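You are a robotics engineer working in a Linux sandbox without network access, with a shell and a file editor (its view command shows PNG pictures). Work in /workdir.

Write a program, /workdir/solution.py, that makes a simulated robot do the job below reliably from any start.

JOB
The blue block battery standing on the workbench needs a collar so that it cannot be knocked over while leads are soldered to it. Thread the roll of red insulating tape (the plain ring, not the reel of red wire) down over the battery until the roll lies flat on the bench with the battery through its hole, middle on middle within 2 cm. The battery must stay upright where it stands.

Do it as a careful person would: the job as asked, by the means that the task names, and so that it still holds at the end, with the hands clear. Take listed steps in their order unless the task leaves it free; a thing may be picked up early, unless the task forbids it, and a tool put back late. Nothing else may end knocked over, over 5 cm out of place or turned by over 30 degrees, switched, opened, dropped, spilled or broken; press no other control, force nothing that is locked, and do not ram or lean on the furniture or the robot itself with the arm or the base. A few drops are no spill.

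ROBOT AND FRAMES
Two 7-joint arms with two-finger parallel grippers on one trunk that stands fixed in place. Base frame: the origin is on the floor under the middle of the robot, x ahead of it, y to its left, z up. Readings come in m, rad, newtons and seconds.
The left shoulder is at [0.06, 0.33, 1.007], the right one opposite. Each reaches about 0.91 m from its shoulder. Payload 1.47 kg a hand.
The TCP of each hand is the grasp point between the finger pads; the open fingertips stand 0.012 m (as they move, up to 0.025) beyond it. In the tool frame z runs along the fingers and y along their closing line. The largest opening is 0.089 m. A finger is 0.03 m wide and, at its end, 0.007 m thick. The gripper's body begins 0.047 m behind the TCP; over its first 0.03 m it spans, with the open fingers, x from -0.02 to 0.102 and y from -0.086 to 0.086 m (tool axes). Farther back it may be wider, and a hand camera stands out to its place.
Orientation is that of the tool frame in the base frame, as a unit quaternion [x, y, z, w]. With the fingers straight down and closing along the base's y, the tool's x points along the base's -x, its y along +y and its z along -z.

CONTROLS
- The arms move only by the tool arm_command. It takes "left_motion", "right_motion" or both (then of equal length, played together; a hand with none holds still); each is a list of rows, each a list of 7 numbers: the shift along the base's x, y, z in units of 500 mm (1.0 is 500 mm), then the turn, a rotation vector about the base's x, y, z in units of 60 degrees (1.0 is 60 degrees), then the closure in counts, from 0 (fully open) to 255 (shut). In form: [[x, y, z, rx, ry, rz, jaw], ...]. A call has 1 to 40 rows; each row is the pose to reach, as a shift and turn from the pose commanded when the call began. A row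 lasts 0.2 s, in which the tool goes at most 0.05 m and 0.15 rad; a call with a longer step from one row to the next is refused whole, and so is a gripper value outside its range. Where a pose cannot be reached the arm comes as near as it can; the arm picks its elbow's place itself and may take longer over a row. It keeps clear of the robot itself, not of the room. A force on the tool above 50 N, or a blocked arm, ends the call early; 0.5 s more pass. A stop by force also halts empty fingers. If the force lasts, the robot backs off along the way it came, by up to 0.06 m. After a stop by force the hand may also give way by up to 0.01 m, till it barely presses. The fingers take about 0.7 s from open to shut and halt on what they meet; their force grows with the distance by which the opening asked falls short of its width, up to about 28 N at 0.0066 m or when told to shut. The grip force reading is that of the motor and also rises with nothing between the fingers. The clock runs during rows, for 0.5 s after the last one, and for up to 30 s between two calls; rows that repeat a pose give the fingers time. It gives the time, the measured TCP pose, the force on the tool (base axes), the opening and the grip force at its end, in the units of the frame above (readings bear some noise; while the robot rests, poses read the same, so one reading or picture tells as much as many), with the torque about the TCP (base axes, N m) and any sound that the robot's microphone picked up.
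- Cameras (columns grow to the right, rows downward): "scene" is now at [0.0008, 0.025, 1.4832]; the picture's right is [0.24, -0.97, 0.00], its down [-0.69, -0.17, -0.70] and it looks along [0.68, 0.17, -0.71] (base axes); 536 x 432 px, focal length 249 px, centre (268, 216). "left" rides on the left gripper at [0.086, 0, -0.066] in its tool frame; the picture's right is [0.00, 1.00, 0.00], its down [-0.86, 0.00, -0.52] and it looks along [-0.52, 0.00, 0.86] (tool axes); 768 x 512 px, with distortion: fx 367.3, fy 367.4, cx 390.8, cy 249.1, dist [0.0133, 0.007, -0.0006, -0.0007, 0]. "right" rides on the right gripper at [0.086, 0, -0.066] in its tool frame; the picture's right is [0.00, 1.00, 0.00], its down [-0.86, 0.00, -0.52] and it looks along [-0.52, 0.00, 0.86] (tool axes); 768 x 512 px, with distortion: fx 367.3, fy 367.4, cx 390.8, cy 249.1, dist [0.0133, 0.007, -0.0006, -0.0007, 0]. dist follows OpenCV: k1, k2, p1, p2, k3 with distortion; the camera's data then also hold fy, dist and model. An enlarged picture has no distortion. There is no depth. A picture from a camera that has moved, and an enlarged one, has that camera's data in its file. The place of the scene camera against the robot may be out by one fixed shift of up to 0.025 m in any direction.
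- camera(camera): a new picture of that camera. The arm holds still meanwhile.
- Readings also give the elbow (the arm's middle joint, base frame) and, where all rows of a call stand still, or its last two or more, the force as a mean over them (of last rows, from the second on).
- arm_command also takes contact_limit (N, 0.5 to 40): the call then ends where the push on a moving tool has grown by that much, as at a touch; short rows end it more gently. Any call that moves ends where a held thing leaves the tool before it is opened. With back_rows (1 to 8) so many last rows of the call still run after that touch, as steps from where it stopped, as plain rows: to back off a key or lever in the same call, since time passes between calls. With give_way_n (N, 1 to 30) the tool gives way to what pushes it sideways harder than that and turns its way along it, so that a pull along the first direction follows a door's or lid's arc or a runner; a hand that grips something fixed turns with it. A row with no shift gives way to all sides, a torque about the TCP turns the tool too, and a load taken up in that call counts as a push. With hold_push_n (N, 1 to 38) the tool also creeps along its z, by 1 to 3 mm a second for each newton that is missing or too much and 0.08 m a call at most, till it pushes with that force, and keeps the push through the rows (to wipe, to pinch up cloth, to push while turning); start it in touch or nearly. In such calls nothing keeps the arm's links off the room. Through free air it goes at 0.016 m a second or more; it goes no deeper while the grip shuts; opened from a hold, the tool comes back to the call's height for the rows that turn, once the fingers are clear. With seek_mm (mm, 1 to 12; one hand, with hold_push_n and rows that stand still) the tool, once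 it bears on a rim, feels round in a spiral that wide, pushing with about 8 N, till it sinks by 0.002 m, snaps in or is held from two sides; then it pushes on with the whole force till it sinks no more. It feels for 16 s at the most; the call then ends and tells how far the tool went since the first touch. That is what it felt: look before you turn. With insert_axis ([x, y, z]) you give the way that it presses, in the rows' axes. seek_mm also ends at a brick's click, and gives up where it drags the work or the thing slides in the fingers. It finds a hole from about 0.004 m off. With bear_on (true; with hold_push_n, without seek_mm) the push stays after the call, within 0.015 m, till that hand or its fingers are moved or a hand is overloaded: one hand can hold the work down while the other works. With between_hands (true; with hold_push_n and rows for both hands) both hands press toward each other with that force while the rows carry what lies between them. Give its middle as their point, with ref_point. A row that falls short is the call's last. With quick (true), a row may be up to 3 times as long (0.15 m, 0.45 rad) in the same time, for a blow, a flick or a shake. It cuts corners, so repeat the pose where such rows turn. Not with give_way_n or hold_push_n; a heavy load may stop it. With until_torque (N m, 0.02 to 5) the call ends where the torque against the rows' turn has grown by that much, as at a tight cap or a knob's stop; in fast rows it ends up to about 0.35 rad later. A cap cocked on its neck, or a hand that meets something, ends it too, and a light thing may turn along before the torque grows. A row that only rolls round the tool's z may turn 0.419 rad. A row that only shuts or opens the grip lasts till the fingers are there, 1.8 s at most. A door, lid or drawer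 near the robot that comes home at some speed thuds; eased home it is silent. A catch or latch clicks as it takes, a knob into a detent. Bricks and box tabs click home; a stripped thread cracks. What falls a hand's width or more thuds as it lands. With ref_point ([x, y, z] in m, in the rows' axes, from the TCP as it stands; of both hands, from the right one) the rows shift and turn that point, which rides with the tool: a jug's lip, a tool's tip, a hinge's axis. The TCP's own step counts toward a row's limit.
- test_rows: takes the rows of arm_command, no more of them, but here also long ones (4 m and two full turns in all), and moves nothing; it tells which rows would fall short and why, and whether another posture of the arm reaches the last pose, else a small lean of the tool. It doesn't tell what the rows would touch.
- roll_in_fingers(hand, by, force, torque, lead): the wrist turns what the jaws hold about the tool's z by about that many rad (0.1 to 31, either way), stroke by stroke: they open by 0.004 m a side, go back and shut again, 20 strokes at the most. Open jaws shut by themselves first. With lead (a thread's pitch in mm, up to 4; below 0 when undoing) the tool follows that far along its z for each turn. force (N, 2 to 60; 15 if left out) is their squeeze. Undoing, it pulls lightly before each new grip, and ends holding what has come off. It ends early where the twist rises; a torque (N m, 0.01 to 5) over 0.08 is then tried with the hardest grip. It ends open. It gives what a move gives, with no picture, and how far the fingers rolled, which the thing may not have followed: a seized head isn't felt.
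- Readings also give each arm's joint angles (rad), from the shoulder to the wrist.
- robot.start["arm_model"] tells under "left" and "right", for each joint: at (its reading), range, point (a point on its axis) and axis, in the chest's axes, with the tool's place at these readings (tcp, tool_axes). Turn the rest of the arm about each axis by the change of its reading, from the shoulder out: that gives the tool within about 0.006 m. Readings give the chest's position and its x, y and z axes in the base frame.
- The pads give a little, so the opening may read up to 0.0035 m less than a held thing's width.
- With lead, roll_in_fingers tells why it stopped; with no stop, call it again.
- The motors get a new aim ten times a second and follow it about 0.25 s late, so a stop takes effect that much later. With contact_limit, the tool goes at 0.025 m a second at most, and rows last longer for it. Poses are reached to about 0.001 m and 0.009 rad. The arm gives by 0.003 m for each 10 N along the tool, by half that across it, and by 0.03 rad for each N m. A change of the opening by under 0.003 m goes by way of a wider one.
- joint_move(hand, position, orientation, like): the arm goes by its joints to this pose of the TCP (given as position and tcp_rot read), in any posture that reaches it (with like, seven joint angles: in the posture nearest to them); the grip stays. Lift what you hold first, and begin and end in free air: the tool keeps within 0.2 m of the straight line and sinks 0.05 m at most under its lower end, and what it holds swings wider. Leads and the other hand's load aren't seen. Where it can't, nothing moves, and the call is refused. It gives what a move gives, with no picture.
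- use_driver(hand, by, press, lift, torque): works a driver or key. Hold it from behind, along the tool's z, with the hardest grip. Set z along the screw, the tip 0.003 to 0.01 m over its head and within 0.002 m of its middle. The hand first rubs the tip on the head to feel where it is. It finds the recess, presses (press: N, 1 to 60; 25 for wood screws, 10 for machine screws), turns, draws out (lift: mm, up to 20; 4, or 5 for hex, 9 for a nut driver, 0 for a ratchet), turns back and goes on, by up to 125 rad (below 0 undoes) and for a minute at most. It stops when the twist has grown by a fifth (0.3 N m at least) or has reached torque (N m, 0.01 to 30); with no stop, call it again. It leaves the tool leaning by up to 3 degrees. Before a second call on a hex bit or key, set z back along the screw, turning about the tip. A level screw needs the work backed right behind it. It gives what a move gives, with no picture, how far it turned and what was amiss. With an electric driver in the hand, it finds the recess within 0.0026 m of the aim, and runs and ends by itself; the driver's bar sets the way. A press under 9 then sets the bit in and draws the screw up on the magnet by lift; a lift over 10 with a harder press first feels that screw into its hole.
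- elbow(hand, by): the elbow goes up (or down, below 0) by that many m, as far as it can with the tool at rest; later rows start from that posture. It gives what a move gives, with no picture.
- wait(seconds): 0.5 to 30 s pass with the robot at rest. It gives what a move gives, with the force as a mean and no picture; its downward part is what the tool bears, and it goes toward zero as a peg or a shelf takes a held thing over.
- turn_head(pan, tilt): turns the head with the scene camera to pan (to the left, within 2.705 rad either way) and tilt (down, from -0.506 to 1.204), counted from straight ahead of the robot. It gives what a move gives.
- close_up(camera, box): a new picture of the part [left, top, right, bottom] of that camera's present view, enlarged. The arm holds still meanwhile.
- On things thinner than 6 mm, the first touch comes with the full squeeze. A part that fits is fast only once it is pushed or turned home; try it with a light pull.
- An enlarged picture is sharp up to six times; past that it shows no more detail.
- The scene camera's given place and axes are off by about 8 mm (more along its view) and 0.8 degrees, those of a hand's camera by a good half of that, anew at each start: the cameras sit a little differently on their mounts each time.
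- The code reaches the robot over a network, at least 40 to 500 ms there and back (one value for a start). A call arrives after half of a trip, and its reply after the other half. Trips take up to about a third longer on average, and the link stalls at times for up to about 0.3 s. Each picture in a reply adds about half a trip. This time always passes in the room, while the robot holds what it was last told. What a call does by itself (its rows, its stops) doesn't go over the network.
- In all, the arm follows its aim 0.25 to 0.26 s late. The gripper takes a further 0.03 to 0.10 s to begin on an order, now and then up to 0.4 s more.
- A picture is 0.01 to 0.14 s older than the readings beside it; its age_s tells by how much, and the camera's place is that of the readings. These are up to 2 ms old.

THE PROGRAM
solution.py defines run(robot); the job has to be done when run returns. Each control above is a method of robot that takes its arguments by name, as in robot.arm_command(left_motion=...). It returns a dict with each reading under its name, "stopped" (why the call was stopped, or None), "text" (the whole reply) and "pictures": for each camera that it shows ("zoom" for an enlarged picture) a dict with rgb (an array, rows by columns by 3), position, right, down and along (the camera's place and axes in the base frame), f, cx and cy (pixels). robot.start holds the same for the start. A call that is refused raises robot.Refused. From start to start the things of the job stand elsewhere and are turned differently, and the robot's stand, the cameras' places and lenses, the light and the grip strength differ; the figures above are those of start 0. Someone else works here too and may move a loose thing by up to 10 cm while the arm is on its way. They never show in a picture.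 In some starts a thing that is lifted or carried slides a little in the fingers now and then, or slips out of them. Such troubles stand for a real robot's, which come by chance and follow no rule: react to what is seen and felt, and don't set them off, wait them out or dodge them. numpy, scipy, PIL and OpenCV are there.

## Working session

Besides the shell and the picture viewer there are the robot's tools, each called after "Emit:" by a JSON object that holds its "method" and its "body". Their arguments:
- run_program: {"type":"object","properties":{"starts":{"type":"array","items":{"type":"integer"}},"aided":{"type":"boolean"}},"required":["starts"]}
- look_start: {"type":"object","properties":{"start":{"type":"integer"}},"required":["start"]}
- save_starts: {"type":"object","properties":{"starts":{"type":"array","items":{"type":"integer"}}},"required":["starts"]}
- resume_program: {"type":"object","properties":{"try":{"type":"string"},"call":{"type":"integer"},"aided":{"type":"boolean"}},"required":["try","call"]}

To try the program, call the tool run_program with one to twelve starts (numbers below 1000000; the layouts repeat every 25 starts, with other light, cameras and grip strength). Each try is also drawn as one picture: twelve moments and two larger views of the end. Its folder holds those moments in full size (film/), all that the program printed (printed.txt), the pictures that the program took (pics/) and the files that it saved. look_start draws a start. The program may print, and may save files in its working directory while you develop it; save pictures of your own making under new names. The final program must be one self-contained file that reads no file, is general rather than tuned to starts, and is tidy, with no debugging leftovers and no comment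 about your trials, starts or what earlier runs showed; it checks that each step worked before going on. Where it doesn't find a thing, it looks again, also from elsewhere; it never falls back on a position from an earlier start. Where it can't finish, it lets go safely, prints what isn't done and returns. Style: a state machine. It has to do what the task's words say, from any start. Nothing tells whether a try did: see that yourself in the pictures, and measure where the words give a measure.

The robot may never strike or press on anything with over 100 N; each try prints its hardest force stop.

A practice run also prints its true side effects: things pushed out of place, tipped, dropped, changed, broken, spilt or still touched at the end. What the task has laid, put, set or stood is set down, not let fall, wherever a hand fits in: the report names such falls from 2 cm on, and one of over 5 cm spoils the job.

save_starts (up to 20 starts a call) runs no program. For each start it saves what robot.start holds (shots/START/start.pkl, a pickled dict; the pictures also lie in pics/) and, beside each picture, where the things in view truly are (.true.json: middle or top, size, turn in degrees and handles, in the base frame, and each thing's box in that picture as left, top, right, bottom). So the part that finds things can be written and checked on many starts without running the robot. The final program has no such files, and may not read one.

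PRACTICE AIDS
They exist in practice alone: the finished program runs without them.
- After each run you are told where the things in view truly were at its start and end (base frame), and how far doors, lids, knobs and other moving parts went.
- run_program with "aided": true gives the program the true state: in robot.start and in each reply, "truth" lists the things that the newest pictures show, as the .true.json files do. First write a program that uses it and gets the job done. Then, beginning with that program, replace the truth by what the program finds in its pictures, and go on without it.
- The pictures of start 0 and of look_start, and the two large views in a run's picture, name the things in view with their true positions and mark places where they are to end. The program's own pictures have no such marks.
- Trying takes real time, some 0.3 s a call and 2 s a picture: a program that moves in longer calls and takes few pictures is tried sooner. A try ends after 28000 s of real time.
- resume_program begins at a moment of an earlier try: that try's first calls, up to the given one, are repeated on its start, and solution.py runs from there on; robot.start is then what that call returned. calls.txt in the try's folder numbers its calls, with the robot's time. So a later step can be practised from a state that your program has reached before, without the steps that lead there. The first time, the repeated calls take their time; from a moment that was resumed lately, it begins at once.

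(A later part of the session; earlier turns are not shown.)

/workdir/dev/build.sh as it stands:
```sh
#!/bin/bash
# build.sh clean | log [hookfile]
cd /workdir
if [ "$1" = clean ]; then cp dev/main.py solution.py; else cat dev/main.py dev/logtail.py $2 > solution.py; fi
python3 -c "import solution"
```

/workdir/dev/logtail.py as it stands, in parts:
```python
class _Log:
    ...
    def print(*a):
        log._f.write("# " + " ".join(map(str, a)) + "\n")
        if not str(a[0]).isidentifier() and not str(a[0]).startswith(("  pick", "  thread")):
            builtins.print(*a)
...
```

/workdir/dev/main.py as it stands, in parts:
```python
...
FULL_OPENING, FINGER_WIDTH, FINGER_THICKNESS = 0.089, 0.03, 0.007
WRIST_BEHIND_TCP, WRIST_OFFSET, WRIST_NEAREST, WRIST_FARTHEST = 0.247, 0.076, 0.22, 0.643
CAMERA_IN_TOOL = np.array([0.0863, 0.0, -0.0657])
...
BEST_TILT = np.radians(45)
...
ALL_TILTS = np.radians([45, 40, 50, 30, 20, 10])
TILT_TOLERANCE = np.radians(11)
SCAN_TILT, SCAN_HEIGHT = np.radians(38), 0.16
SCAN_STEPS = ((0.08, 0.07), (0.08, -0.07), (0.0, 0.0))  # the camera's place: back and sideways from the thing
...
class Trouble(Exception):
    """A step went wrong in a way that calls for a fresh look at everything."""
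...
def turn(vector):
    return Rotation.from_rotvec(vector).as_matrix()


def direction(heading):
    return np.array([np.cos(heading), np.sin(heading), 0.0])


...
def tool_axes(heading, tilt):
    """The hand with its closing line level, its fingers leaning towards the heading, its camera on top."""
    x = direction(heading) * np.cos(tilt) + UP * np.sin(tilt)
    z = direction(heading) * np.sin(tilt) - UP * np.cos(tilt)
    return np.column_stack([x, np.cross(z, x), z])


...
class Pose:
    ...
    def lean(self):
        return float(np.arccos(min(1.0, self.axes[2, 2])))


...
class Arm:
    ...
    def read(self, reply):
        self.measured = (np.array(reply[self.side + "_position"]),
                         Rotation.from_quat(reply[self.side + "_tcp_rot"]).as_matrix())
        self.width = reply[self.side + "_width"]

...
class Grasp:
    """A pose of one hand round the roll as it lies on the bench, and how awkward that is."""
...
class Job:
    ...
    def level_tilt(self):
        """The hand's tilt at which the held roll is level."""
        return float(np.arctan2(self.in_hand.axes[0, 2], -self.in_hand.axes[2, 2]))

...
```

```bash
cd /workdir && sed -n 480,1000p dev/main.py
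```

```text
        return not reply["stopped"]

    def rise(self, z, step=0.02):
        if z > self.place[2] + 0.002:
            self.move(np.append(self.place[:2], z), step=step)

    def set_opening(self, opening):
        self.opening = opening
        row = [0.0] * 6 + [round(255 * (1 - opening / FULL_OPENING))]
        self.read(self.robot.arm_command(**{self.side + "_motion": [row] * 4}))

    def look(self):
        view = View(self.robot.camera(camera=self.side)["pictures"][self.side])
        if self.shift_score < 0.33 and self.opening == FULL_OPENING:
            shift, score = camera_shift(view, self.width)
            if score > max(0.25, self.shift_score):
                self.shift, self.shift_score = shift, score
        view.place += self.shift @ view.axes
        return view


@dataclass
class Grasp:
    """A pose of one hand round the roll as it lies on the bench, and how awkward that is."""
    arm: Arm
    heading: float
    tilt: float
    cost: float

    def axes(self):
        return tool_axes(self.heading, self.tilt)

    def place(self, roll):
        """The TCP's place at which the pads' lowest corners come down beside the roll's middle."""
        lowest = fingertip(2 * ROLL_RADIUS) * np.cos(self.tilt) + FINGER_WIDTH / 2 * np.sin(self.tilt)
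        centre = roll.put(ROLL_SHAPE).mean(0)
        return centre - 0.0035 * direction(self.heading) + (lowest + FINGER_GAP - ROLL_HEIGHT / 2) * UP


def best_grasp(arm, roll, tilts, opening, clutter):
    """The reachable hand pose about a roll that keeps best clear of everything else."""
    shape, bearing = gripper_shape(opening), arm.bearing(roll.foot)
    best = Grasp(arm, bearing, tilts[0], np.inf)
    for tilt in tilts:
        for swerve in np.radians(np.arange(-70, 71, 5)):
            grasp = Grasp(arm, bearing + swerve, tilt, np.inf)
            place, axes = grasp.place(roll), grasp.axes()
            strain = max(arm.strain(place, axes), arm.strain(place + CARRY_HEIGHT * UP, axes))
            crowding = max(0.0, 1 - clutter.room(place + shape @ axes.T).min() / GRIPPER_ROOM)
            askew = roll.axes[:, 2] @ axes[:, 1]
            grasp.cost = strain + 1.5 * swerve ** 2 + 2 * abs(tilt - BEST_TILT) + 12 * crowding ** 2 + 30 * askew ** 2
            best = grasp if grasp.cost < best.cost else best
    return best


# ---------------------------------------------------------------- the job

class Job:
    """The state machine. Each state is a method that returns the next one, or None at the end."""

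    DETOUR_COST = 5.0

    def __init__(self, robot):
        self.robot = robot
        self.arms = [Arm(robot, "left"), Arm(robot, "right")]
        self.level, self.level_measured = None, False  # the bench's height
        self.roll = self.battery = None  # their poses on the bench
        self.in_hand = None  # the held roll's pose in the tool frame
        self.pick_grasp = self.thread_grasp = None
        self.detour = False  # whether the roll is to be laid down and gripped anew before it is threaded
        self.extra_gap = 0.0  # the fingers stay this much higher once they have met something
        self.views, self.doubted, self.used_spots = [], [], []
        self.surveys = self.fruitless = self.jams = 0
        self.done = False
        self.reason = "too many steps were needed"

    def run(self):
        state = self.survey
        for _ in range(MOST_STEPS):
            state = self.attempt(state)
            if state is None:
                break
        if self.holding():
            self.attempt(self.set_aside)
        if self.holding():
            self.attempt(self.put_down)
        self.attempt(self.withdraw)
        if self.done:
            print("Done: the roll of tape lies flat on the bench round the upright battery.")
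        else:
            print(f"Not done: the roll of tape doesn't lie round the battery; {self.reason}.")

    def attempt(self, state):
        print(state.__name__)
        try:
            return state()
        except (Trouble, self.robot.Refused) as trouble:
            print(f"  trouble: {trouble}")
            return self.set_aside if self.holding() else self.recover

    def give_up(self, reason):
        self.reason = reason

    def holding(self):
        return self.in_hand is not None and self.arm.grips_roll()

    # -- finding the things

    def survey(self):
        """Look over the bench with both hands' cameras, from other places each time that this fails."""
        self.surveys += 1
        if self.surveys > MOST_SURVEYS:
            return self.give_up("it went wrong too often")
        for arm in sorted(self.arms, key=lambda arm: arm is not self.arm):
            arm.go_to(LOOKOUTS[self.fruitless % len(LOOKOUTS)])
        self.views = [arm.look() for arm in self.arms]
        self.roll = self.likeliest([pose for view in self.views for pose in find_rolls(view) if self.at_bench_height(pose)])
        if self.roll is not None and not self.level_measured:
            self.level = self.roll.foot[2]
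        self.battery = None if self.level is None else self.likeliest(
            [pose for view in self.views for pose in find_batteries(view, self.level)])
        if self.roll is None or self.battery is None:
            return self.look_elsewhere("roll" if self.roll is None else "battery")
        return self.inspect_battery

    def look_elsewhere(self, name):
        self.fruitless += 1
        return self.survey if self.fruitless < 2 * len(LOOKOUTS) else self.give_up(f"the {name} wasn't found")

    def at_bench_height(self, pose):
        if self.level_measured:
            return -0.03 < pose.foot[2] - self.level < 0.08
        return -0.45 < pose.foot[2] - self.arm.shoulder[2] < 0.0

    def likeliest(self, poses):
        """The sighting within reach with the best support from all pictures; places found wanting count less."""
        def support(pose):
            agreed = sum(other.score for other in poses if apart(other.foot, pose.foot) < 0.03)
            doubts = sum(apart(place, pose.foot) < 0.03 for place in self.doubted)
            return (agreed + pose.score) * 0.2 ** doubts
        near = [pose for pose in poses if min(apart(pose.foot, arm.shoulder) for arm in self.arms) < 0.93]
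        return max(near, key=support, default=None)

    def take_arm(self, arm):
        """Make this the working arm and get the other out of its way."""
        other, = (each for each in self.arms if each is not arm)
        other.go_to(REST)
        self.arm = arm

    def scan(self, foot):
        """Pictures of a place from three sides, by the arm best placed for the whole job; the last from above."""
        def strain(arm, place):
            return arm.strain(place + 0.03 * UP, tool_axes(arm.bearing(place), BEST_TILT))

        def cost(arm):
            return (min(strain(arm, foot), 100 + apart(foot, arm.shoulder))
                    + sum(min(strain(arm, pose.foot), 10) for pose in (self.roll, self.battery)))

        self.take_arm(min(self.arms, key=cost))
        heading = self.arm.bearing(foot)
        axes = tool_axes(heading, SCAN_TILT)
        over = np.append((foot - axes @ CAMERA_IN_TOOL)[:2], self.level + SCAN_HEIGHT)
        views = []
        for back, side in SCAN_STEPS:
            self.arm.swing(over - back * direction(heading) + side * axes[:, 1], axes)
            views.append(self.arm.look())
        self.views += views
        return views

    def inspect_battery(self):
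        """Confirm the battery from close by: it must stand at one place in pictures from different sides."""
        expected = self.battery.foot
        views = self.scan(expected)
        seen = [pose for view in views for pose in find_batteries(view, self.level)]
        sure = [pose for pose in find_batteries(views[-1], self.level)
                if pose.score > 0.6 and sum(apart(pose.foot, other.foot) < 0.012 for other in seen) > 1]
        if not sure:
            self.doubted.append(expected)
            return self.look_elsewhere("battery")
        self.battery = max(sure, key=lambda pose: pose.score)
        return self.survey if apart(self.battery.foot, expected) > 0.03 else self.inspect_roll

    def inspect_roll(self):
        """Confirm the roll from close by. Its size in the picture gives the bench's height."""
        expected = self.roll.foot
        view = self.scan(expected)[-1]
        roll = self.roll_near(view, expected, 0.15)
        if roll is None:
            self.doubted.append(expected)
            return self.look_elsewhere("roll")
        self.roll = roll
        if apart(roll.foot, expected) > 0.03:
            return self.survey
        if not self.level_measured:
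            self.level, self.level_measured = roll.foot[2], True
            self.battery.foot[2] = self.level
        self.fruitless = 0
        return self.finish if self.is_threaded(view) else self.plan

    def roll_near(self, view, place, radius):
        rolls = [pose for pose in find_rolls(view) if apart(pose.foot, place) < radius and self.at_bench_height(pose)]
        return max(rolls, key=lambda pose: pose.score, default=None)

    def track_battery(self, view):
        """Measure the battery anew near its last place. Returns whether it is there."""
        guesses = [self.battery] + [pose for pose in find_batteries(view, self.level) if apart(pose.foot, self.battery.foot) < 0.015]
        best = max((fit_battery(view, guess, 7) for guess in guesses), key=lambda pose: pose.score)
        if best.score > 0.5:
            self.battery = best
        return best.score > 0.5

    def is_threaded(self, view):
        if apart(self.roll.foot, self.battery.foot) > 0.015 or not self.track_battery(view):
            return False
        off, raised = apart(self.roll.foot, self.battery.foot), self.roll.foot[2] - self.level
        print(f"  middles {1000 * off:.1f} mm apart, the roll {1000 * raised:.1f} mm over the bench")
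        return off < 0.009 and raised < 0.005

    # -- planning

    def clutter_at_roll(self):
        return Clutter(self.views, self.level, [(self.roll.foot, ROLL_RADIUS + 0.007)],
                       [(self.battery.foot, BATTERY_LENGTH / 2 + 0.002, BATTERY_HEIGHT + 0.004)])

    def clutter_at_battery(self):
        return Clutter(self.views, self.level, [(self.roll.foot, ROLL_RADIUS + 0.007), (self.battery.foot, ROLL_RADIUS)])

    def threading_grasp(self, arm, tilt, clutter):
        return best_grasp(arm, Pose(self.battery.foot, np.eye(3)), [tilt], RELEASE_OPENING, clutter)

    def plan(self):
        """Choose hand, tilt and headings. If no one grip serves at both ends, the roll goes by a free spot."""
        at_roll, at_battery = self.clutter_at_roll(), self.clutter_at_battery()
        pairs = [(best_grasp(arm, self.roll, [tilt], PICK_OPENING, at_roll), self.threading_grasp(arm, tilt, at_battery))
                 for arm in self.arms for tilt in THREADING_TILTS]
        pick, thread = min(pairs, key=lambda pair: pair[0].cost + pair[1].cost)
        any_pick = min((best_grasp(arm, self.roll, ALL_TILTS, PICK_OPENING, at_roll) for arm in self.arms),
                       key=lambda grasp: grasp.cost)
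        any_thread = min((pair[1] for pair in pairs), key=lambda grasp: grasp.cost)
        if np.isinf(any_pick.cost + any_thread.cost):
            return self.give_up("the roll or the battery is out of reach")
        saving = pick.cost + thread.cost - any_pick.cost - any_thread.cost
        self.detour = saving > self.DETOUR_COST or self.roll.lean() > TILT_TOLERANCE
        self.pick_grasp, self.thread_grasp = (any_pick, any_thread) if self.detour else (pick, thread)
        return self.approach

    # -- picking the roll up

    def approach(self):
        """Lower the open fingers beside the roll, looking on the way whether it still lies there."""
        grasp, planned = self.pick_grasp, self.roll.foot
        self.take_arm(grasp.arm)
        self.arm.swing(np.append(grasp.place(self.roll)[:2], self.level + SCAN_HEIGHT), grasp.axes())
        self.arm.set_opening(PICK_OPENING)
        for height, step, guard in ((CARRY_HEIGHT + 0.01, 0.02, None), (0.027, 0.005, 4.0), (self.extra_gap, 0.003, 3.0)):
            if not self.arm.move(grasp.place(self.roll) + height * UP, grasp.axes(), step, guard):
                self.extra_gap = min(self.extra_gap + 0.002, 0.006)
                raise Trouble("the fingers met something on the way down to the roll")
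            roll = self.roll_near(self.arm.look(), planned, 0.012 + ROLL_HEIGHT * np.sin(self.roll.lean()))
            if roll is None:
                raise Trouble("the roll is no longer where it lay")
            self.roll = Pose(np.append(roll.foot[:2], max(roll.foot[2], self.level - 0.002)), roll.axes)
        return self.grip

    def grip(self):
        self.arm.set_opening(GRIP_OPENING)
        if not self.arm.grips_roll():
            raise Trouble("the fingers didn't close on the roll")
        self.note_in_hand(self.roll)
        self.lift_roll()
        self.look_at_held_roll()
        return self.set_aside if self.detour else self.carry

    # -- the roll in the hand

    def note_in_hand(self, roll):
        place, axes = self.arm.measured
        self.in_hand = Pose((roll.foot - place) @ axes, axes.T @ roll.axes)

    def held_roll(self):
        place, axes = self.arm.measured
        return Pose(place + axes @ self.in_hand.foot, axes @ self.in_hand.axes)

    def held_height(self):
        return self.held_roll().put(ROLL_SHAPE)[:, 2].min() - self.level

    def level_tilt(self):
        """The hand's tilt at which the held roll is level."""
        return float(np.arctan2(self.in_hand.axes[0, 2], -self.in_hand.axes[2, 2]))

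    def look_at_held_roll(self):
        """Measure how the roll now sits in the fingers. Returns the picture."""
        view = self.arm.look()
        roll = find_held_roll(view, self.held_roll())
        if roll is None:
            raise Trouble("the roll isn't seen in the fingers")
        self.note_in_hand(roll)
        return view

    def lift_roll(self, step=0.02):
        self.arm.rise(self.arm.place[2] + CARRY_HEIGHT - self.held_height(), step)

    def lower_roll(self, height, step, guard, aside=0.0):
        return self.arm.move(self.arm.place + aside + (height - self.held_height()) * UP, None, step, guard)

    def bring_roll(self, place, height, axes, step=0.025, guard=None):
        """Move the held roll till its lowest point is at a height over a place on the bench."""
        shape = self.in_hand.put(ROLL_SHAPE) @ axes.T
        offset = np.append(shape.mean(0)[:2], shape[:, 2].min())
        return self.arm.move(np.append(place[:2], self.level + height) - offset, axes, step, guard)

    def carry_roll(self, goal, axes):
        """Take the held roll across the bench, by a bend if that keeps it clear of the battery and of tall things."""
        self.lift_roll()
        clutter = self.clutter_at_roll()
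        start, goal = (np.append(place[:2], self.level + CARRY_HEIGHT) for place in (self.held_roll().foot, goal))
        halfway, across = (start + goal) / 2, np.cross(UP, goal - start) / max(apart(start, goal), 1e-6)
        half_turned = turn(Rotation.from_matrix(axes @ self.arm.axes.T).as_rotvec() / 2) @ self.arm.axes

        def cost(bend):
            path = np.vstack([np.linspace(start, bend, 20), np.linspace(bend, goal, 20)])
            crowding = np.mean(np.maximum(0.0, CARRY_ROOM - clutter.room(path)))
            off_bench = clutter.bare_radius[clutter.cells(bend)] < 0.02
            out_of_reach = np.isinf(self.arm.strain(bend + 0.03 * UP, half_turned))
            return (apart(start, bend) + apart(bend, goal)) * (1 + 200 * crowding) + 0.2 * off_bench + out_of_reach

        bend = min((halfway + offset * across for offset in np.linspace(-0.12, 0.12, 9)), key=cost)
        if apart(bend, halfway) > 0.01:
            self.bring_roll(bend, CARRY_HEIGHT, half_turned)
        self.bring_roll(goal, CARRY_HEIGHT, axes)

    # -- threading

    def threading_axes(self):
        """The hand's axes with the roll level. Small leans are left as they are."""
        grasp, tilt = self.thread_grasp, self.level_tilt()
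        if abs(tilt - BEST_TILT) > TILT_TOLERANCE:
            raise Trouble("the roll has turned in the fingers")
        if abs(tilt - grasp.tilt) > np.radians(1.5):
            grasp.tilt = tilt
        return grasp.axes()

    def carry(self):
        """Bring the roll to just short of the battery and see whether that still stands there."""
        self.carry_roll(self.battery.foot - STAND_OFF * direction(self.thread_grasp.heading), self.threading_axes())
        return self.align if self.track_battery(self.look_at_held_roll()) else self.seek_battery

    def seek_battery(self):
        """The battery has gone from its place: look for it and plan anew, with the roll in the hand."""
        here, axes = self.held_roll().foot, self.threading_axes()
        for back, side in ((0.0, 0.0), (0.04, 0.05), (0.04, -0.05)):
            self.bring_roll(here - back * direction(self.thread_grasp.heading) + side * axes[:, 1], CARRY_HEIGHT, axes)
            view = self.look_at_held_roll()
            self.views.append(view)
            near = [pose for pose in find_batteries(view, self.level)
                    if pose.score > 0.6 and apart(pose.foot, self.battery.foot) < 0.15]
            if near:
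                self.battery = max(near, key=lambda pose: pose.score)
                grasp = self.threading_grasp(self.arm, self.thread_grasp.tilt, self.clutter_at_battery())
                if grasp.cost > self.DETOUR_COST:
                    break
                self.thread_grasp = grasp
                return self.carry
        return self.set_aside

    def align(self):
        """Hover over the battery and shift till it is seen in the middle of the hole."""
        if self.held_height() < CARRY_HEIGHT - 0.004:
            self.lift_roll()
        self.bring_roll(self.battery.foot, CARRY_HEIGHT, self.threading_axes(), 0.015)
        for attempt in range(9):
            if not self.track_battery(self.look_at_held_roll()):
                return self.carry
            roll = self.held_roll()
            off = apart(roll.foot, self.battery.foot)
            if self.held_height() < ENTRY_HEIGHT + 0.003 and off < 0.0007 + 0.0001 * attempt and roll.lean() < np.radians(2.5):
                return self.thread
            lag = self.arm.place - self.arm.measured[0]
            height = ENTRY_HEIGHT if off < 0.004 else CARRY_HEIGHT
            if self.held_height() < BATTERY_HEIGHT + 0.001:
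                self.lift_roll(0.005)
            elif not self.bring_roll(self.battery.foot + 0.6 * lag, height, self.threading_axes(), 0.003, 2.5):
                self.lift_roll(0.005)
        raise Trouble("the hole couldn't be brought over the battery")

    def thread(self):
        """Lower the roll over the battery's top, look, and go on down till it bears on the bench."""
        if not self.lower_roll(ENGAGED_HEIGHT, 0.002, 2.0) or not self.track_battery(self.look_at_held_roll()):
            return self.back_off
        off = (self.battery.foot - self.held_roll().foot) * (1, 1, 0)
        if np.linalg.norm(off) > 0.008:
            return self.back_off
        self.lower_roll(-0.005, 0.003, 2.5, 0.6 * off)
        return self.release if self.held_height() < 0.012 else self.back_off

    def back_off(self):
        """The roll met something too early: draw it straight up again."""
        self.jams += 1
        self.lift_roll(0.005)
        return self.align if self.jams % 4 else self.set_aside

    def let_go(self):
        self.arm.set_opening(RELEASE_OPENING)
        self.in_hand = None
        self.arm.move(self.arm.place + (CARRY_HEIGHT + 0.01) * UP, step=0.012)

    def release(self):
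        """Let go, lift the hand and see how the roll lies."""
        self.let_go()
        view = self.arm.look()
        roll = self.roll_near(view, self.battery.foot, 0.02)
        if roll is None:
            raise Trouble("the roll isn't seen at the battery")
        self.roll = roll
        if not self.is_threaded(view):
            raise Trouble("the roll doesn't lie flat round the battery")
        return self.finish

    def finish(self):
        self.done = True

    # -- setting the roll down elsewhere, and starting over

    def free_spot(self, tilt):
        """A wide patch of bare bench, clear of the battery, that this hand and the threading hand reach well."""
        clutter = self.clutter_at_roll()
        here, best, least = self.held_roll().foot, None, np.inf
        for (x, y), room in zip(clutter.places[::6, ::6].reshape(-1, 2), clutter.bare_radius[::6, ::6].ravel()):
            spot = np.array([x, y, self.level])
            if room < 0.045 or apart(spot, self.battery.foot) < 0.13 or any(apart(spot, used) < 0.05 for used in self.used_spots):
                continue
            cost = 2 * apart(spot, here) + 40 * max(0.0, 0.085 - room) + sum(
                arm.strain(spot + 0.03 * UP, tool_axes(arm.bearing(spot), lean))
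                for arm, lean in ((self.arm, tilt), (self.thread_grasp.arm, BEST_TILT)))
            best, least = (spot, cost) if cost < least else (best, least)
        return best

    def set_aside(self):
        """Lay the roll on a free spot, as level as the hand can hold it, to be gripped afresh."""
        tilt = np.clip(self.level_tilt(), ALL_TILTS.min(), ALL_TILTS.max())
        spot = self.free_spot(tilt)
        if spot is None:
            return self.put_down
        self.used_spots.append(spot)
        self.carry_roll(spot, tool_axes(self.arm.bearing(spot), tilt))
        self.lower_roll(-0.008, 0.004, 3.0)
        if self.held_height() > 0.015:
            raise Trouble("something is in the way under the roll")
        self.let_go()
        return self.recover

    def put_down(self):
        """Lay the roll down right where it is."""
        self.lower_roll(-0.008, 0.004, 3.0)
        self.let_go()
        return self.recover

    def withdraw(self):
        """Take the empty hand straight up and away."""
        self.in_hand = None
        if self.arm.opening == GRIP_OPENING:
            self.arm.set_opening(RELEASE_OPENING)
        if self.level is not None:
            self.arm.rise(self.level + SCAN_HEIGHT)
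        self.arm.set_opening(FULL_OPENING)
        self.arm.go_to(LOOKOUTS[0])

    def recover(self):
        self.attempt(self.withdraw)
        return self.survey


def run(robot):
    Job(robot).run()
```

```bash
cd /workdir && ls runs | tail -20; cat dev/logtail.py; cat dev/hook_drop.py; cat dev/hook_clutter.py; d=$(ls -d runs/014*58); cat $d/log.txt | cut -c1-220 | head -150
```

```text
010_start32
011_start32
012_start29
012_start32
012_start37
012_start9
013_start0
013_start10
013_start11
013_start2
013_start25
013_start3
013_start5
013_start7
014_start50
014_start52
014_start53
014_start55
014_start58
014_start60


class _Log:
    def __init__(self, robot):
        self._r = robot
        self.start, self.Refused = robot.start, robot.Refused
        self._f = open("log.txt", "w")
        self._n = 0

    def __getattr__(self, name):
        def call(**kw):
            self._n += 1
            r = getattr(self._r, name)(**kw)
            side = kw.get("hand") or kw.get("camera") or ("left" if "left_motion" in kw else "right")
            if name != "camera":
                rows = kw.get(side + "_motion")
                self._f.write(f"{self._n} {name} {side} t={r.get('time_s')} rows={len(rows) if rows else 0} lim={kw.get('contact_limit')} p={np.round(r[side+'_position'],4).tolist()} F={r[side+'_contact_force']} w={r[side+'_width']} g={r[side+'_gripper_force']} q={r[side+'_joint angles']} stop={r['stopped']}\n")
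            else:
                self._f.write(f"{self._n} camera {side}\n")
            self._f.flush()
            return r
        return call


def run(robot):
    global print
    log = _Log(robot)
    import builtins
    def print(*a):
        log._f.write("# " + " ".join(map(str, a)) + "\n")
        if not str(a[0]).isidentifier() and not str(a[0]).startswith(("  pick", "  thread")):
            builtins.print(*a)
    job = Job(log)
    look0 = job.look_at_held_roll
    def look1():
        v = look0()
        h = job.in_hand
        log._f.write(f"#   in hand {np.round(h.foot*1000,1).tolist()} lean {np.degrees(job.level_tilt()):.1f} side {np.degrees(h.axes[1,2]):.1f}\n")
        return v
    job.look_at_held_roll = look1
    track0 = job.track_battery
    def track1(view):
        ok = track0(view)
        off = (job.battery.foot - job.held_roll().foot)[:2] * 1000 if job.in_hand is not None else 0
        log._f.write(f"#   battery {ok} score {job.battery.score:.2f} at {np.round(job.battery.foot[:2], 4).tolist()} off {np.round(off, 1)}\n")
        return ok
    job.track_battery = track1
    plan0 = job.plan
    def plan():
        n = plan0()
        if n is not None:
            for name, g in (("pick", job.pick_grasp), ("thread", job.thread_grasp)):
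                log._f.write(f"#   {name} {g.arm.side} h {np.degrees(g.heading):.0f} t {np.degrees(g.tilt):.0f} cost {g.cost:.1f}\n")
            log._f.write(f"#   roll {np.round(job.roll.foot, 4).tolist()} lean {np.degrees(job.roll.lean()):.0f} score {job.roll.score:.2f} detour {job.detour}\n")
        return n
    job.plan = plan
    if "hook" in globals():
        hook(job, log)
    job.run()
    log._f.write(f"# shifts {[(np.round(a.shift*1000,1).tolist(), round(a.shift_score,2)) for a in job.arms]} level {job.level}\n")
    log._f.close()


def hook(job, log):
    seed = int(np.asarray(log.start["pictures"]["scene"]["rgb"], np.int64).sum())
    backs = BACKS
    back = backs[seed % len(backs)]
    state = {"done": False}
    align0 = job.align
    def align():
        if not state["done"]:
            state["done"] = True
            print(f"  DROP at {back}")
            job.bring_roll(job.battery.foot - back * direction(job.thread_grasp.heading), CARRY_HEIGHT, step=0.015)
            job.arm.set_opening(0.07)
            job.arm.set_opening(GRIP_OPENING)
            raise Trouble("test drop")
        return align0()
    job.align = align
BACKS = [0.0, 0.004, 0.01, 0.02, 0.03, 0.04, 0.048]


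def hook(job, log):
    seed = int(np.asarray(log.start["pictures"]["scene"]["rgb"], np.int64).sum())
    rng = np.random.default_rng(seed)
    state = {"done": False}
    carry0 = job.carry
    def carry():
        if not state["done"]:
            state["done"] = True
            c = job.clutter_at_roll()
            cells = c.places[(c.distances[0] == 0) & (c.distances[4] > 0.06)]
            cells = [np.append(p, job.level) for p in cells]
            cells = [p for p in cells if apart(p, job.battery.foot) < 0.2 and job.arm.strain(p + 0.09 * UP, tool_axes(job.arm.bearing(p), job.pick_grasp.tilt)) < 0.5]
            if cells and MODE == "clutter":
                p = cells[rng.integers(len(cells))] + rng.uniform(-0.015, 0.015, 3) * (1, 1, 0)
                print(f"  DROP on {np.round(p, 3)}")
                job.carry_roll(p, tool_axes(job.arm.bearing(p), job.pick_grasp.tilt))
                job.lower_roll(0.018, 0.01, None)
            else:
                carry0()
                print("  DROP at battery")
                job.bring_roll(job.battery.foot - rng.uniform(0.034, 0.044) * direction(job.thread_grasp.heading), CARRY_HEIGHT, job.arm.axes, 0.015)
            job.arm.set_opening(0.07)
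            job.arm.set_opening(GRIP_OPENING)
            raise Trouble("test drop")
        return carry0()
    job.carry = carry
MODE = "clutter"
# survey
1 joint_move left t=3.1 rows=0 lim=None p=[0.5, 0.2798, 1.1167] F=[0.6, 0.5, -0.1] w=0.0889 g=0.0 q=[0.346, -0.707, -0.225, 2.665, 0.543, 0.22, -0.775] stop=None
2 joint_move right t=6.2 rows=0 lim=None p=[0.4994, -0.2803, 1.1171] F=[-0.4, 0.1, 0.1] w=0.0887 g=0.1 q=[0.337, -0.709, -0.218, 2.665, 0.548, 0.227, -0.777] stop=None
3 camera left
4 camera right
# inspect_battery
5 joint_move right t=9.6 rows=0 lim=None p=[0.4398, -0.4304, 1.1476] F=[-0.2, -0.3, 0.2] w=0.0887 g=0.0 q=[-0.309, -0.902, 0.017, 2.655, 0.262, 0.51, -0.312] stop=None
6 joint_move left t=12.0 rows=0 lim=None p=[0.6238, 0.1919, 0.9529] F=[-0.6, -0.5, -0.6] w=0.0889 g=0.0 q=[0.504, 0.086, -0.288, 2.281, -0.326, 0.129, 0.414] stop=None
7 camera left
8 joint_move left t=14.8 rows=0 lim=None p=[0.6409, 0.3305, 0.9535] F=[0.5, 1.0, 0.0] w=0.0889 g=0.1 q=[-0.288, 0.086, 0.309, 2.281, 0.305, 0.127, -0.394] stop=None
9 camera left
10 joint_move left t=17.3 rows=0 lim=None p=[0.7117, 0.2519, 0.9529] F=[0.0, 0.0, -0.1] w=0.0889 g=0.0 q=[0.117, 0.302, 0.002, 1.998, -0.009, 0.176, 0.007] stop=None
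11 camera left
# inspect_roll
12 joint_move left t=20.2 rows=0 lim=None p=[0.5101, -0.0233, 0.9531] F=[0.2, -0.6, 0.2] w=0.0889 g=0.1 q=[0.925, 0.059, -0.29, 2.309, -0.4, 0.122, 0.483] stop=None
13 camera left
14 joint_move left t=23.0 rows=0 lim=None p=[0.583, 0.0966, 0.9532] F=[-0.2, -0.4, 0.1] w=0.0889 g=0.1 q=[0.005, 0.065, 0.44, 2.311, 0.326, 0.12, -0.415] stop=None
15 camera left
16 joint_move left t=25.4 rows=0 lim=None p=[0.6154, -0.0046, 0.9531] F=[0.3, -0.2, 0.8] w=0.0889 g=0.0 q=[0.525, 0.279, 0.016, 2.028, -0.012, 0.173, 0.007] stop=None
17 camera left
# plan
#   pick left h -31 t 45 cost 0.0
#   thread left h 12 t 45 cost 0.2
#   roll [0.6369, -0.0117, 0.7991] lean 0 score 1.00 detour False
# approach
18 joint_move left t=28.0 rows=0 lim=None p=[0.6335, -0.0099, 0.9592] F=[-0.2, 0.7, -1.0] w=0.0889 g=0.0 q=[0.524, 0.321, 0.01, 2.039, -0.017, -0.002, 0.014] stop=None
19 arm_command left t=29.9 rows=4 lim=None p=[0.6339, -0.0099, 0.9592] F=[0.0, 0.2, -0.3] w=0.0788 g=0.1 q=[0.524, 0.321, 0.01, 2.037, -0.017, -0.002, 0.012] stop=None
20 arm_command left t=31.9 rows=5 lim=None p=[0.6329, -0.0099, 0.8971] F=[0.4, -0.3, 0.0] w=0.0788 g=0.1 q=[0.531, 0.445, 0.002, 2.066, -0.019, -0.154, 0.016] stop=None
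21 camera left
22 arm_command left t=35.5 rows=10 lim=4.0 p=[0.634, -0.009, 0.8541] F=[-0.4, 0.0, -0.1] w=0.0788 g=0.0 q=[0.529, 0.546, 0.0, 2.059, -0.021, -0.25, 0.016] stop=None
23 camera left
24 arm_command left t=39.1 rows=10 lim=3.0 p=[0.6335, -0.009, 0.8277] F=[0.7, -0.1, 0.8] w=0.0788 g=0.0 q=[0.534, 0.611, -0.003, 2.051, -0.017, -0.305, 0.014] stop=None
25 camera left
# grip
26 arm_command left t=41.7 rows=4 lim=None p=[0.6334, -0.009, 0.8278] F=[-0.6, -0.8, -0.7] w=0.0619 g=27.7 q=[0.534, 0.611, -0.003, 2.051, -0.017, -0.304, 0.014] stop=None
27 arm_command left t=43.4 rows=4 lim=None p=[0.6336, -0.0089, 0.8867] F=[0.1, -0.2, -0.5] w=0.0619 g=28.6 q=[0.527, 0.468, 0.003, 2.066, -0.019, -0.176, 0.016] stop=None
28 camera left
#   in hand [-17.7, 0.2, 22.9] lean 44.7 side -0.3
# carry
#   DROP on [0.643 0.201 0.799]
29 arm_command left t=47.5 rows=10 lim=None p=[0.6399, 0.2019, 0.8876] F=[0.7, 0.2, -0.1] w=0.0612 g=28.0 q=[0.229, 0.291, -0.026, 2.354, -0.061, -0.29, 0.052] stop=None
30 arm_command left t=49.6 rows=6 lim=None p=[0.6398, 0.2014, 0.8458] F=[-0.6, -0.5, -0.4] w=0.0612 g=28.2 q=[0.239, 0.41, -0.033, 2.346, -0.049, -0.4, 0.047] stop=None
31 arm_command left t=51.5 rows=4 lim=None p=[0.6397, 0.2013, 0.846] F=[-0.4, 0.4, 0.0] w=0.0704 g=0.2 q=[0.239, 0.41, -0.033, 2.346, -0.051, -0.4, 0.047] stop=None
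32 arm_command left t=53.6 rows=4 lim=None p=[0.6404, 0.2013, 0.8481] F=[-0.1, 0.0, 3.1] w=0.0445 g=0.7 q=[0.234, 0.407, -0.03, 2.346, -0.052, -0.4, 0.049] stop=None
#   trouble: test drop
# recover
# withdraw
33 arm_command left t=55.8 rows=4 lim=None p=[0.6392, 0.2014, 0.8461] F=[0.0, -0.5, 0.5] w=0.0722 g=0.1 q=[0.236, 0.41, -0.031, 2.347, -0.052, -0.407, 0.049] stop=None
34 arm_command left t=58.1 rows=7 lim=None p=[0.6399, 0.2008, 0.9592] F=[0.3, -0.9, 0.0] w=0.0722 g=0.1 q=[0.136, 0.117, 0.07, 2.328, -0.072, -0.093, 0.058] stop=None
35 arm_command left t=60.0 rows=4 lim=None p=[0.64, 0.2011, 0.959] F=[-0.4, -0.3, -0.7] w=0.0888 g=0.1 q=[0.136, 0.117, 0.07, 2.328, -0.072, -0.093, 0.058] stop=None
36 joint_move left t=62.0 rows=0 lim=None p=[0.4998, 0.2802, 1.1169] F=[-0.1, -0.6, 0.4] w=0.0888 g=0.0 q=[0.347, -0.709, -0.229, 2.665, 0.538, 0.223, -0.77] stop=None
# survey
37 joint_move right t=63.9 rows=0 lim=None p=[0.5003, -0.2799, 1.1168] F=[0.7, 0.8, -1.2] w=0.0887 g=0.0 q=[0.349, -0.709, -0.229, 2.669, 0.532, 0.215, -0.77] stop=None
38 camera left
39 camera right
# inspect_battery
40 joint_move right t=67.2 rows=0 lim=None p=[0.4397, -0.4307, 1.1464] F=[-0.4, -0.2, 0.1] w=0.0887 g=0.0 q=[-0.316, -0.902, 0.023, 2.658, 0.283, 0.504, -0.33] stop=None
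41 joint_move left t=69.7 rows=0 lim=None p=[0.6175, 0.176, 0.9591] F=[0.0, -0.8, 0.1] w=0.0888 g=0.0 q=[0.483, 0.066, -0.237, 2.283, -0.353, 0.143, 0.435] stop=None
42 camera left
43 joint_move left t=72.5 rows=0 lim=None p=[0.6384, 0.3143, 0.9593] F=[0.5, 0.6, 0.3] w=0.0888 g=0.1 q=[-0.271, 0.068, 0.319, 2.283, 0.344, 0.145, -0.435] stop=None
44 camera left
45 joint_move left t=74.7 rows=0 lim=None p=[0.7062, 0.2332, 0.9586] F=[-0.5, 0.1, -0.8] w=0.0888 g=0.0 q=[0.145, 0.284, 0.003, 2.002, -0.028, 0.194, 0.026] stop=None
46 camera left
# inspect_roll
47 joint_move left t=77.2 rows=0 lim=None p=[0.5246, 0.1517, 0.9593] F=[0.0, -0.2, 0.3] w=0.0888 g=0.0 q=[0.3, -0.188, 0.024, 2.555, -0.494, 0.129, 0.574] stop=None
48 camera left
49 joint_move left t=80.1 rows=0 lim=None p=[0.5563, 0.2876, 0.9589] F=[0.5, 0.2, 0.6] w=0.0888 g=0.0 q=[0.269, -0.19, -0.155, 2.559, 0.396, 0.127, -0.497] stop=None
50 camera left
51 joint_move left t=82.5 rows=0 lim=None p=[0.6191, 0.202, 0.9591] F=[0.1, -0.3, -0.2] w=0.0888 g=0.0 q=[0.204, 0.049, 0.021, 2.318, 0.009, 0.113, -0.009] stop=None
52 camera left
# plan
#   pick right h 71 t 50 cost 0.6
#   thread right h 40 t 50 cost 1.0
#   roll [0.6416, 0.1842, 0.804] lean 10 score 0.88 detour False
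# approach
53 joint_move left t=85.8 rows=0 lim=None p=[0.4399, 0.4296, 1.1467] F=[-1.4, 0.6, 0.5] w=0.0888 g=0.1 q=[-0.305, -0.904, 0.016, 2.66, 0.257, 0.501, -0.304] stop=None
54 joint_move right t=88.9 rows=0 lim=None p=[0.6406, 0.1797, 0.9585] F=[-0.2, -0.6, -0.6] w=0.0887 g=0.0 q=[0.087, 0.843, 0.792, 1.461, 0.017, 0.309, -0.794] stop=None
55 arm_command right t=90.8 rows=4 lim=None p=[0.6402, 0.1797, 0.9586] F=[-0.5, 0.8, -0.5] w=0.0789 g=0.0 q=[0.087, 0.843, 0.794, 1.463, 0.017, 0.307, -0.796] stop=None
56 arm_command right t=92.5 rows=4 lim=None p=[0.6404, 0.1791, 0.9004] F=[0.0, 0.1, -0.6] w=0.0789 g=0.0 q=[0.093, 0.941, 0.785, 1.489, 0.0, 0.209, -0.845] stop=None
57 camera right
58 arm_command right t=96.2 rows=10 lim=4.0 p=[0.6393, 0.1806, 0.8595] F=[0.3, -0.4, -0.4] w=0.0789 g=0.0 q=[0.105, 1.019, 0.775, 1.487, -0.016, 0.148, -0.876] stop=None
59 camera right
60 arm_command right t=99.8 rows=10 lim=3.0 p=[0.6403, 0.1814, 0.8332] F=[0.7, 0.0, 0.6] w=0.0789 g=0.0 q=[0.113, 1.077, 0.77, 1.47, -0.028, 0.12, -0.899] stop=None
61 camera right
# grip
62 arm_command right t=102.7 rows=4 lim=None p=[0.6403, 0.1814, 0.8334] F=[1.3, -0.8, 0.5] w=0.0611 g=27.3 q=[0.113, 1.077, 0.77, 1.47, -0.028, 0.12, -0.899] stop=None
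63 arm_command right t=104.4 rows=4 lim=None p=[0.6402, 0.1818, 0.8916] F=[-0.7, -0.5, -0.2] w=0.0611 g=27.9 q=[0.099, 0.96, 0.782, 1.484, -0.009, 0.197, -0.843] stop=None
64 camera right
#   in hand [-18.5, -0.4, 21.7] lean 39.3 side 0.9
# carry
65 arm_command right t=108.3 rows=10 lim=None p=[0.6561, 0.1687, 0.8876] F=[-0.9, 0.4, 0.2] w=0.0611 g=27.9 q=[0.716, 0.78, -0.021, 1.447, 0.047, 0.23, -0.028] stop=None
66 camera right
#   in hand [-18.5, -0.0, 21.5] lean 39.4 side 0.9
#   battery True score 0.94 at [0.7315, 0.2343] off [76.  65.9]
# align
67 arm_command right t=111.5 rows=8 lim=None p=[0.7204, 0.2259, 0.8874] F=[-0.6, 0.5, -1.0] w=0.0611 g=28.1 q=[0.707, 1.332, -0.028, 0.447, 0.031, 0.679, -0.002] stop=None
#   trouble: the right arm didn't get where it was sent: None
# set_aside
68 arm_command right t=113.9 rows=4 lim=None p=[0.6727, 0.1774, 0.8887] F=[1.0, 0.0, -0.4] w=0.0611 g=28.2 q=[0.738, 0.846, -0.059, 1.33, 0.031, 0.278, 0.031] stop=None
69 arm_command right t=115.7 rows=4 lim=None p=[0.6802, 0.1101, 0.8879] F=[0.4, 0.6, -0.8] w=0.0611 g=27.9 q=[0.644, 0.724, -0.03, 1.55, 0.044, 0.178, -0.03] stop=None
70 arm_command right t=119.8 rows=19 lim=3.0 p=[0.6815, 0.1106, 0.8369] F=[0.8, 0.4, 0.6] w=0.0605 g=28.2 q=[0.639, 0.822, -0.023, 1.543, 0.042, 0.086, -0.031] stop=stopped in row 16 (right hand): the force on the tool c
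71 arm_command right t=121.8 rows=4 lim=None p=[0.6806, 0.1094, 0.8369] F=[0.1, 0.1, -0.3] w=0.072 g=0.1 q=[0.639, 0.817, -0.023, 1.55, 0.042, 0.082, -0.031] stop=None
72 arm_command right t=124.1 rows=7 lim=None p=[0.6811, 0.1097, 0.9059] F=[-0.7, 0.2, 0.7] w=0.072 g=0.1 q=[0.642, 0.695, -0.03, 1.543, 0.037, 0.213, -0.024] stop=None
# recover
# withdraw
73 arm_command right t=125.8 rows=4 lim=None p=[0.6812, 0.1098, 0.9586] F=[0.2, 0.3, -0.2] w=0.072 g=0.1 q=[0.644, 0.621, -0.033, 1.503, 0.03, 0.325, -0.021] stop=None
74 arm_command right t=127.9 rows=4 lim=None p=[0.6812, 0.1099, 0.9585] F=[-0.5, -0.1, -0.4] w=0.089 g=0.1 q=[0.644, 0.621, -0.033, 1.503, 0.03, 0.325, -0.021] stop=None
75 joint_move right t=130.5 rows=0 lim=None p=[0.4997, -0.2801, 1.1169] F=[-0.5, 0.0, -0.4] w=0.089 g=0.0 q=[0.349, -0.71, -0.229, 2.669, 0.527, 0.218, -0.766] stop=None
# survey
76 joint_move left t=132.4 rows=0 lim=None p=[0.5001, 0.2799, 1.117] F=[0.6, -0.8, -0.1] w=0.0888 g=0.2 q=[0.342, -0.707, -0.222, 2.665, 0.524, 0.222, -0.757] stop=None
77 camera left
78 camera right
# inspect_battery
79 joint_move right t=135.7 rows=0 lim=None p=[0.4398, -0.4302, 1.1467] F=[-0.7, 0.5, -0.8] w=0.089 g=0.0 q=[-0.316, -0.904, 0.024, 2.658, 0.278, 0.504, -0.328] stop=None
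80 joint_move left t=138.1 rows=0 lim=None p=[0.6175, 0.1762, 0.9588] F=[0.1, 0.0, -0.1] w=0.0888 g=0.2 q=[0.511, 0.066, -0.265, 2.286, -0.346, 0.138, 0.433] stop=None
81 camera left
82 joint_move left t=140.9 rows=0 lim=None p=[0.6374, 0.3148, 0.9588] F=[0.3, 0.1, 0.6] w=0.0888 g=0.0 q=[-0.269, 0.066, 0.318, 2.285, 0.353, 0.147, -0.442] stop=None
83 camera left
84 joint_move left t=143.9 rows=0 lim=None p=[0.7058, 0.2339, 0.96] F=[0.7, -0.7, -0.7] w=0.0888 g=0.0 q=[0.136, 0.281, 0.012, 2.005, -0.012, 0.19, 0.007] stop=None
85 camera left
# inspect_roll
86 joint_move left t=147.0 rows=0 lim=None p=[0.5628, 0.0877, 0.9594] F=[0.0, -0.2, 0.3] w=0.0888 g=0.0 q=[0.476, 0.003, -0.058, 2.349, -0.433, 0.14, 0.501] stop=None
87 camera left
88 joint_move left t=149.9 rows=0 lim=None p=[0.6078, 0.2204, 0.9598] F=[0.8, 0.6, 0.4] w=0.0888 g=0.0 q=[0.356, 0.005, -0.127, 2.346, 0.454, 0.145, -0.525] stop=None
89 camera left
90 joint_move left t=153.0 rows=0 lim=None p=[0.66, 0.1291, 0.9586] F=[0.9, 0.0, -0.2] w=0.0888 g=0.0 q=[0.325, 0.225, 0.0, 2.087, 0.01, 0.168, -0.012] stop=None
91 camera left
# plan
#   pick left h -20 t 40 cost 0.2
#   thread left h 7 t 40 cost 0.4
#   roll [0.6821, 0.1086, 0.7993] lean 0 score 1.00 detour False
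# approach
92 joint_move left t=156.1 rows=0 lim=None p=[0.6787, 0.1101, 0.9591] F=[0.5, 0.2, 0.9] w=0.0888 g=0.0 q=[0.339, 0.291, 0.003, 2.018, 0.0, 0.136, -0.003] stop=None
93 arm_command left t=158.0 rows=4 lim=None p=[0.6787, 0.1101, 0.959] F=[0.3, -0.6, -0.1] w=0.0789 g=0.0 q=[0.339, 0.291, 0.003, 2.018, 0.002, 0.136, -0.003] stop=None
94 arm_command left t=160.0 rows=5 lim=None p=[0.6776, 0.1101, 0.8977] F=[-0.3, 0.0, 1.3] w=0.0789 g=0.0 q=[0.34, 0.403, 0.002, 2.058, -0.002, -0.016, 0.0] stop=None
95 camera left
96 arm_command left t=163.6 rows=10 lim=4.0 p=[0.6778, 0.1099, 0.8543] F=[0.2, 0.0, 0.9] w=0.0789 g=0.0 q=[0.34, 0.501, 0.002, 2.061, -0.002, -0.117, 0.0] stop=None
97 camera left
98 arm_command left t=167.2 rows=10 lim=3.0 p=[0.6788, 0.1105, 0.8279] F=[0.4, 0.8, 0.1] w=0.0789 g=0.1 q=[0.339, 0.565, 0.003, 2.051, -0.003, -0.173, 0.0] stop=None
99 camera left
# grip
100 arm_command left t=170.0 rows=4 lim=None p=[0.6787, 0.1105, 0.8282] F=[0.0, 0.4, 0.3] w=0.0606 g=28.1 q=[0.339, 0.565, 0.003, 2.053, -0.003, -0.171, 0.0] stop=None
101 arm_command left t=171.8 rows=4 lim=None p=[0.6773, 0.1104, 0.887] F=[-0.3, -0.5, -0.3] w=0.0606 g=27.8 q=[0.339, 0.426, 0.003, 2.063, -0.003, -0.042, 0.0] stop=None
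102 camera left
#   in hand [-16.6, -0.0, 24.7] lean 40.2 side -0.5
# carry
103 arm_command left t=175.2 rows=8 lim=None p=[0.6291, 0.2206, 0.8884] F=[0.5, -0.4, -1.0] w=0.0606 g=27.3 q=[1.166, 0.384, -0.929, 2.335, 0.108, -0.07, 0.38] stop=None
104 camera left
#   in hand [-16.8, 0.3, 24.5] lean 40.3 side -0.2
#   battery True score 0.86 at [0.7319, 0.2319] off [99.8 11.2]
```

```bash
cd /workdir && python3 - <<'EOF'
p='dev/main.py'
s=open(p).read()
s=s.replace("TILT_TOLERANCE = np.radians(11)\n","TILT_TOLERANCE, BANK_TOLERANCE = np.radians(11), np.radians(5)\n")
s=s.replace("""    cost: float

    def axes(self):
        return tool_axes(self.heading, self.tilt)
""","""    cost: float
    bank: float = 0.0  # a turn about the heading

    def axes(self):
        return turn(self.bank * direction(self.heading)) @ tool_axes(self.heading, self.tilt)
""")
s=s.replace("self.detour = saving > self.DETOUR_COST or self.roll.lean() > TILT_TOLERANCE","self.detour = saving > self.DETOUR_COST or self.roll.lean() > BANK_TOLERANCE")
s=s.replace("""        grasp, tilt = self.thread_grasp, self.level_tilt()
        if abs(tilt - BEST_TILT) > TILT_TOLERANCE:
            raise Trouble("the roll has turned in the fingers")
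        if abs(tilt - grasp.tilt) > np.radians(1.5):
            grasp.tilt = tilt
        return grasp.axes()
""","""        grasp, tilt, bank = self.thread_grasp, self.level_tilt(), -np.arcsin(self.in_hand.axes[1, 2])
        if abs(tilt - BEST_TILT) > TILT_TOLERANCE or abs(bank) > BANK_TOLERANCE:
            raise Trouble("the roll has turned in the fingers")
        if abs(tilt - grasp.tilt) > np.radians(1.5):
            grasp.tilt = tilt
        if abs(bank - grasp.bank) > np.radians(1.5):
            grasp.bank = bank
        return grasp.axes()
""")
s=s.replace("WRIST_FARTHEST = 0.247, 0.076, 0.22, 0.643","WRIST_FARTHEST = 0.247, 0.076, 0.22, 0.643")
open(p,'w').write(s)
EOF
python3 - <<'EOF'
import sys; sys.path.insert(0,'/workdir/dev')
import numpy as np
from main import *
# check bank sign
for b in (0.05,-0.07):
  for h,t in ((0.3,0.8),(-0.5,0.7)):
    ax=tool_axes(h,t)
    rollaxes=turn(b*direction(h))@turn(0.03*ax[:,1])
    inh=ax.T@rollaxes
    tilt=np.arctan2(inh[0,2],-inh[2,2]); bank=-np.arcsin(inh[1,2])
    g=Grasp(None,h,tilt,0,bank)
    print((g.axes()@inh)[:,2].round(4))
EOF
cat dev/data.py | head -40
```

```text
[0. 0. 1.]
[-0.  0.  1.]
[-0.  0.  1.]
[-0.  0.  1.]
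import pickle,glob,numpy as np,json,cv2,re,os
TR={0:((0.76,-0.125),(0.771,-0.027)),1:((0.66,-0.035),(0.733,0.127)),2:((0.602,0.111),(0.72,0.149)),3:((0.58,0.082),(0.695,0.158)),4:((0.839,-0.229),(0.837,0.077)),5:((0.537,-0.126),(0.737,0.041)),6:((0.851,-0.212),(0.735,0.08)),7:((0.824,-0.026),(0.675,0.06)),8:((0.636,-0.01),(0.73,0.233)),9:((0.811,0.048),(0.727,0.026)),10:((0.749,-0.051),(0.755,0.085)),11:((0.65,0),(0.61,0.135)),12:((0.801,-0.273),(0.689,0.13))}
def load(f):
    d=json.load(open(f[:-4]+'.json'));d['rgb']=cv2.imread(f)[...,::-1].copy()
    for k in ['position','right','down','along']:d[k]=np.array(d[k])
    return d
def pics(run):
    return [(os.path.basename(f)[:-4],load(f)) for f in sorted(glob.glob(f'/workdir/runs/{run}/pics/*.png')) if not f.endswith('000_scene.png') and '/000_' not in f]
```

```bash
cd /workdir && grep -l "couldn't be brought" runs/014*/log.txt; grep -h "#   roll\|side" runs/014_start5[0235]/log.txt runs/014_start60/log.txt | grep -v "side -\?0\.\|side -\?1\." | head -40; dev/build.sh log dev/hook_clutter.py
```

```text
runs/014_start55/log.txt
runs/014_start60/log.txt
#   roll [0.7631, -0.1229, 0.8002] lean 0 score 1.00 detour False
#   roll [0.8254, -0.0953, 0.7999] lean 0 score 1.00 detour False
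#   roll [0.6041, 0.1111, 0.7996] lean 0 score 1.00 detour False
#   roll [0.5933, 0.179, 0.7994] lean 0 score 1.00 detour False
# set_aside
#   roll [0.5899, 0.1668, 0.7996] lean 0 score 1.00 detour False
#   roll [0.5801, 0.0818, 0.7995] lean 0 score 1.00 detour False
#   roll [0.6202, 0.0913, 0.799] lean 0 score 1.00 detour False
#   roll [0.5376, -0.1263, 0.7993] lean 0 score 1.00 detour False
#   roll [0.7655, 0.2299, 0.8017] lean 0 score 1.00 detour False
#   in hand [-15.6, -0.7, 24.3] lean 38.5 side 5.0
#   in hand [-15.0, -0.5, 24.8] lean 38.4 side 4.7
#   in hand [-15.0, -1.1, 24.2] lean 38.3 side 4.7
#   in hand [-14.9, -0.6, 24.8] lean 38.3 side 4.7
#   in hand [-15.0, -0.5, 24.9] lean 38.3 side 4.7
#   in hand [-15.3, -0.7, 24.8] lean 38.3 side 4.8
#   in hand [-15.5, -0.5, 24.6] lean 38.3 side 4.7
#   in hand [-15.6, -0.5, 24.7] lean 38.3 side 4.7
#   in hand [-15.6, -0.5, 24.7] lean 38.3 side 4.7
#   in hand [-15.0, -0.9, 24.6] lean 38.3 side 4.7
#   in hand [-15.3, -0.8, 24.9] lean 38.3 side 4.7
# set_aside
#   roll [0.7545, 0.1696, 0.799] lean 0 score 1.00 detour False
#   roll [0.75, -0.0528, 0.8] lean 0 score 1.00 detour False
#   roll [0.8544, 0.2388, 0.8038] lean 0 score 1.00 detour False
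#   in hand [-15.6, 1.5, 23.2] lean 44.5 side -6.4
#   in hand [-16.2, 0.6, 23.1] lean 44.7 side -6.6
#   in hand [-15.9, 1.6, 22.7] lean 44.9 side -6.8
#   in hand [-15.9, 1.4, 23.0] lean 44.9 side -6.8
#   in hand [-15.7, 1.6, 23.3] lean 44.8 side -6.8
#   in hand [-15.6, 1.5, 23.3] lean 44.8 side -6.8
#   in hand [-15.7, 1.4, 23.4] lean 44.8 side -6.8
#   in hand [-16.1, 1.5, 23.1] lean 44.9 side -6.8
#   in hand [-16.1, 1.5, 23.1] lean 44.8 side -6.8
#   in hand [-15.8, 1.5, 23.2] lean 44.9 side -6.8
#   in hand [-15.8, 1.3, 23.0] lean 44.8 side -6.8
# set_aside
#   roll [0.6374, 0.035, 0.7996] lean 0 score 1.00 detour False
```

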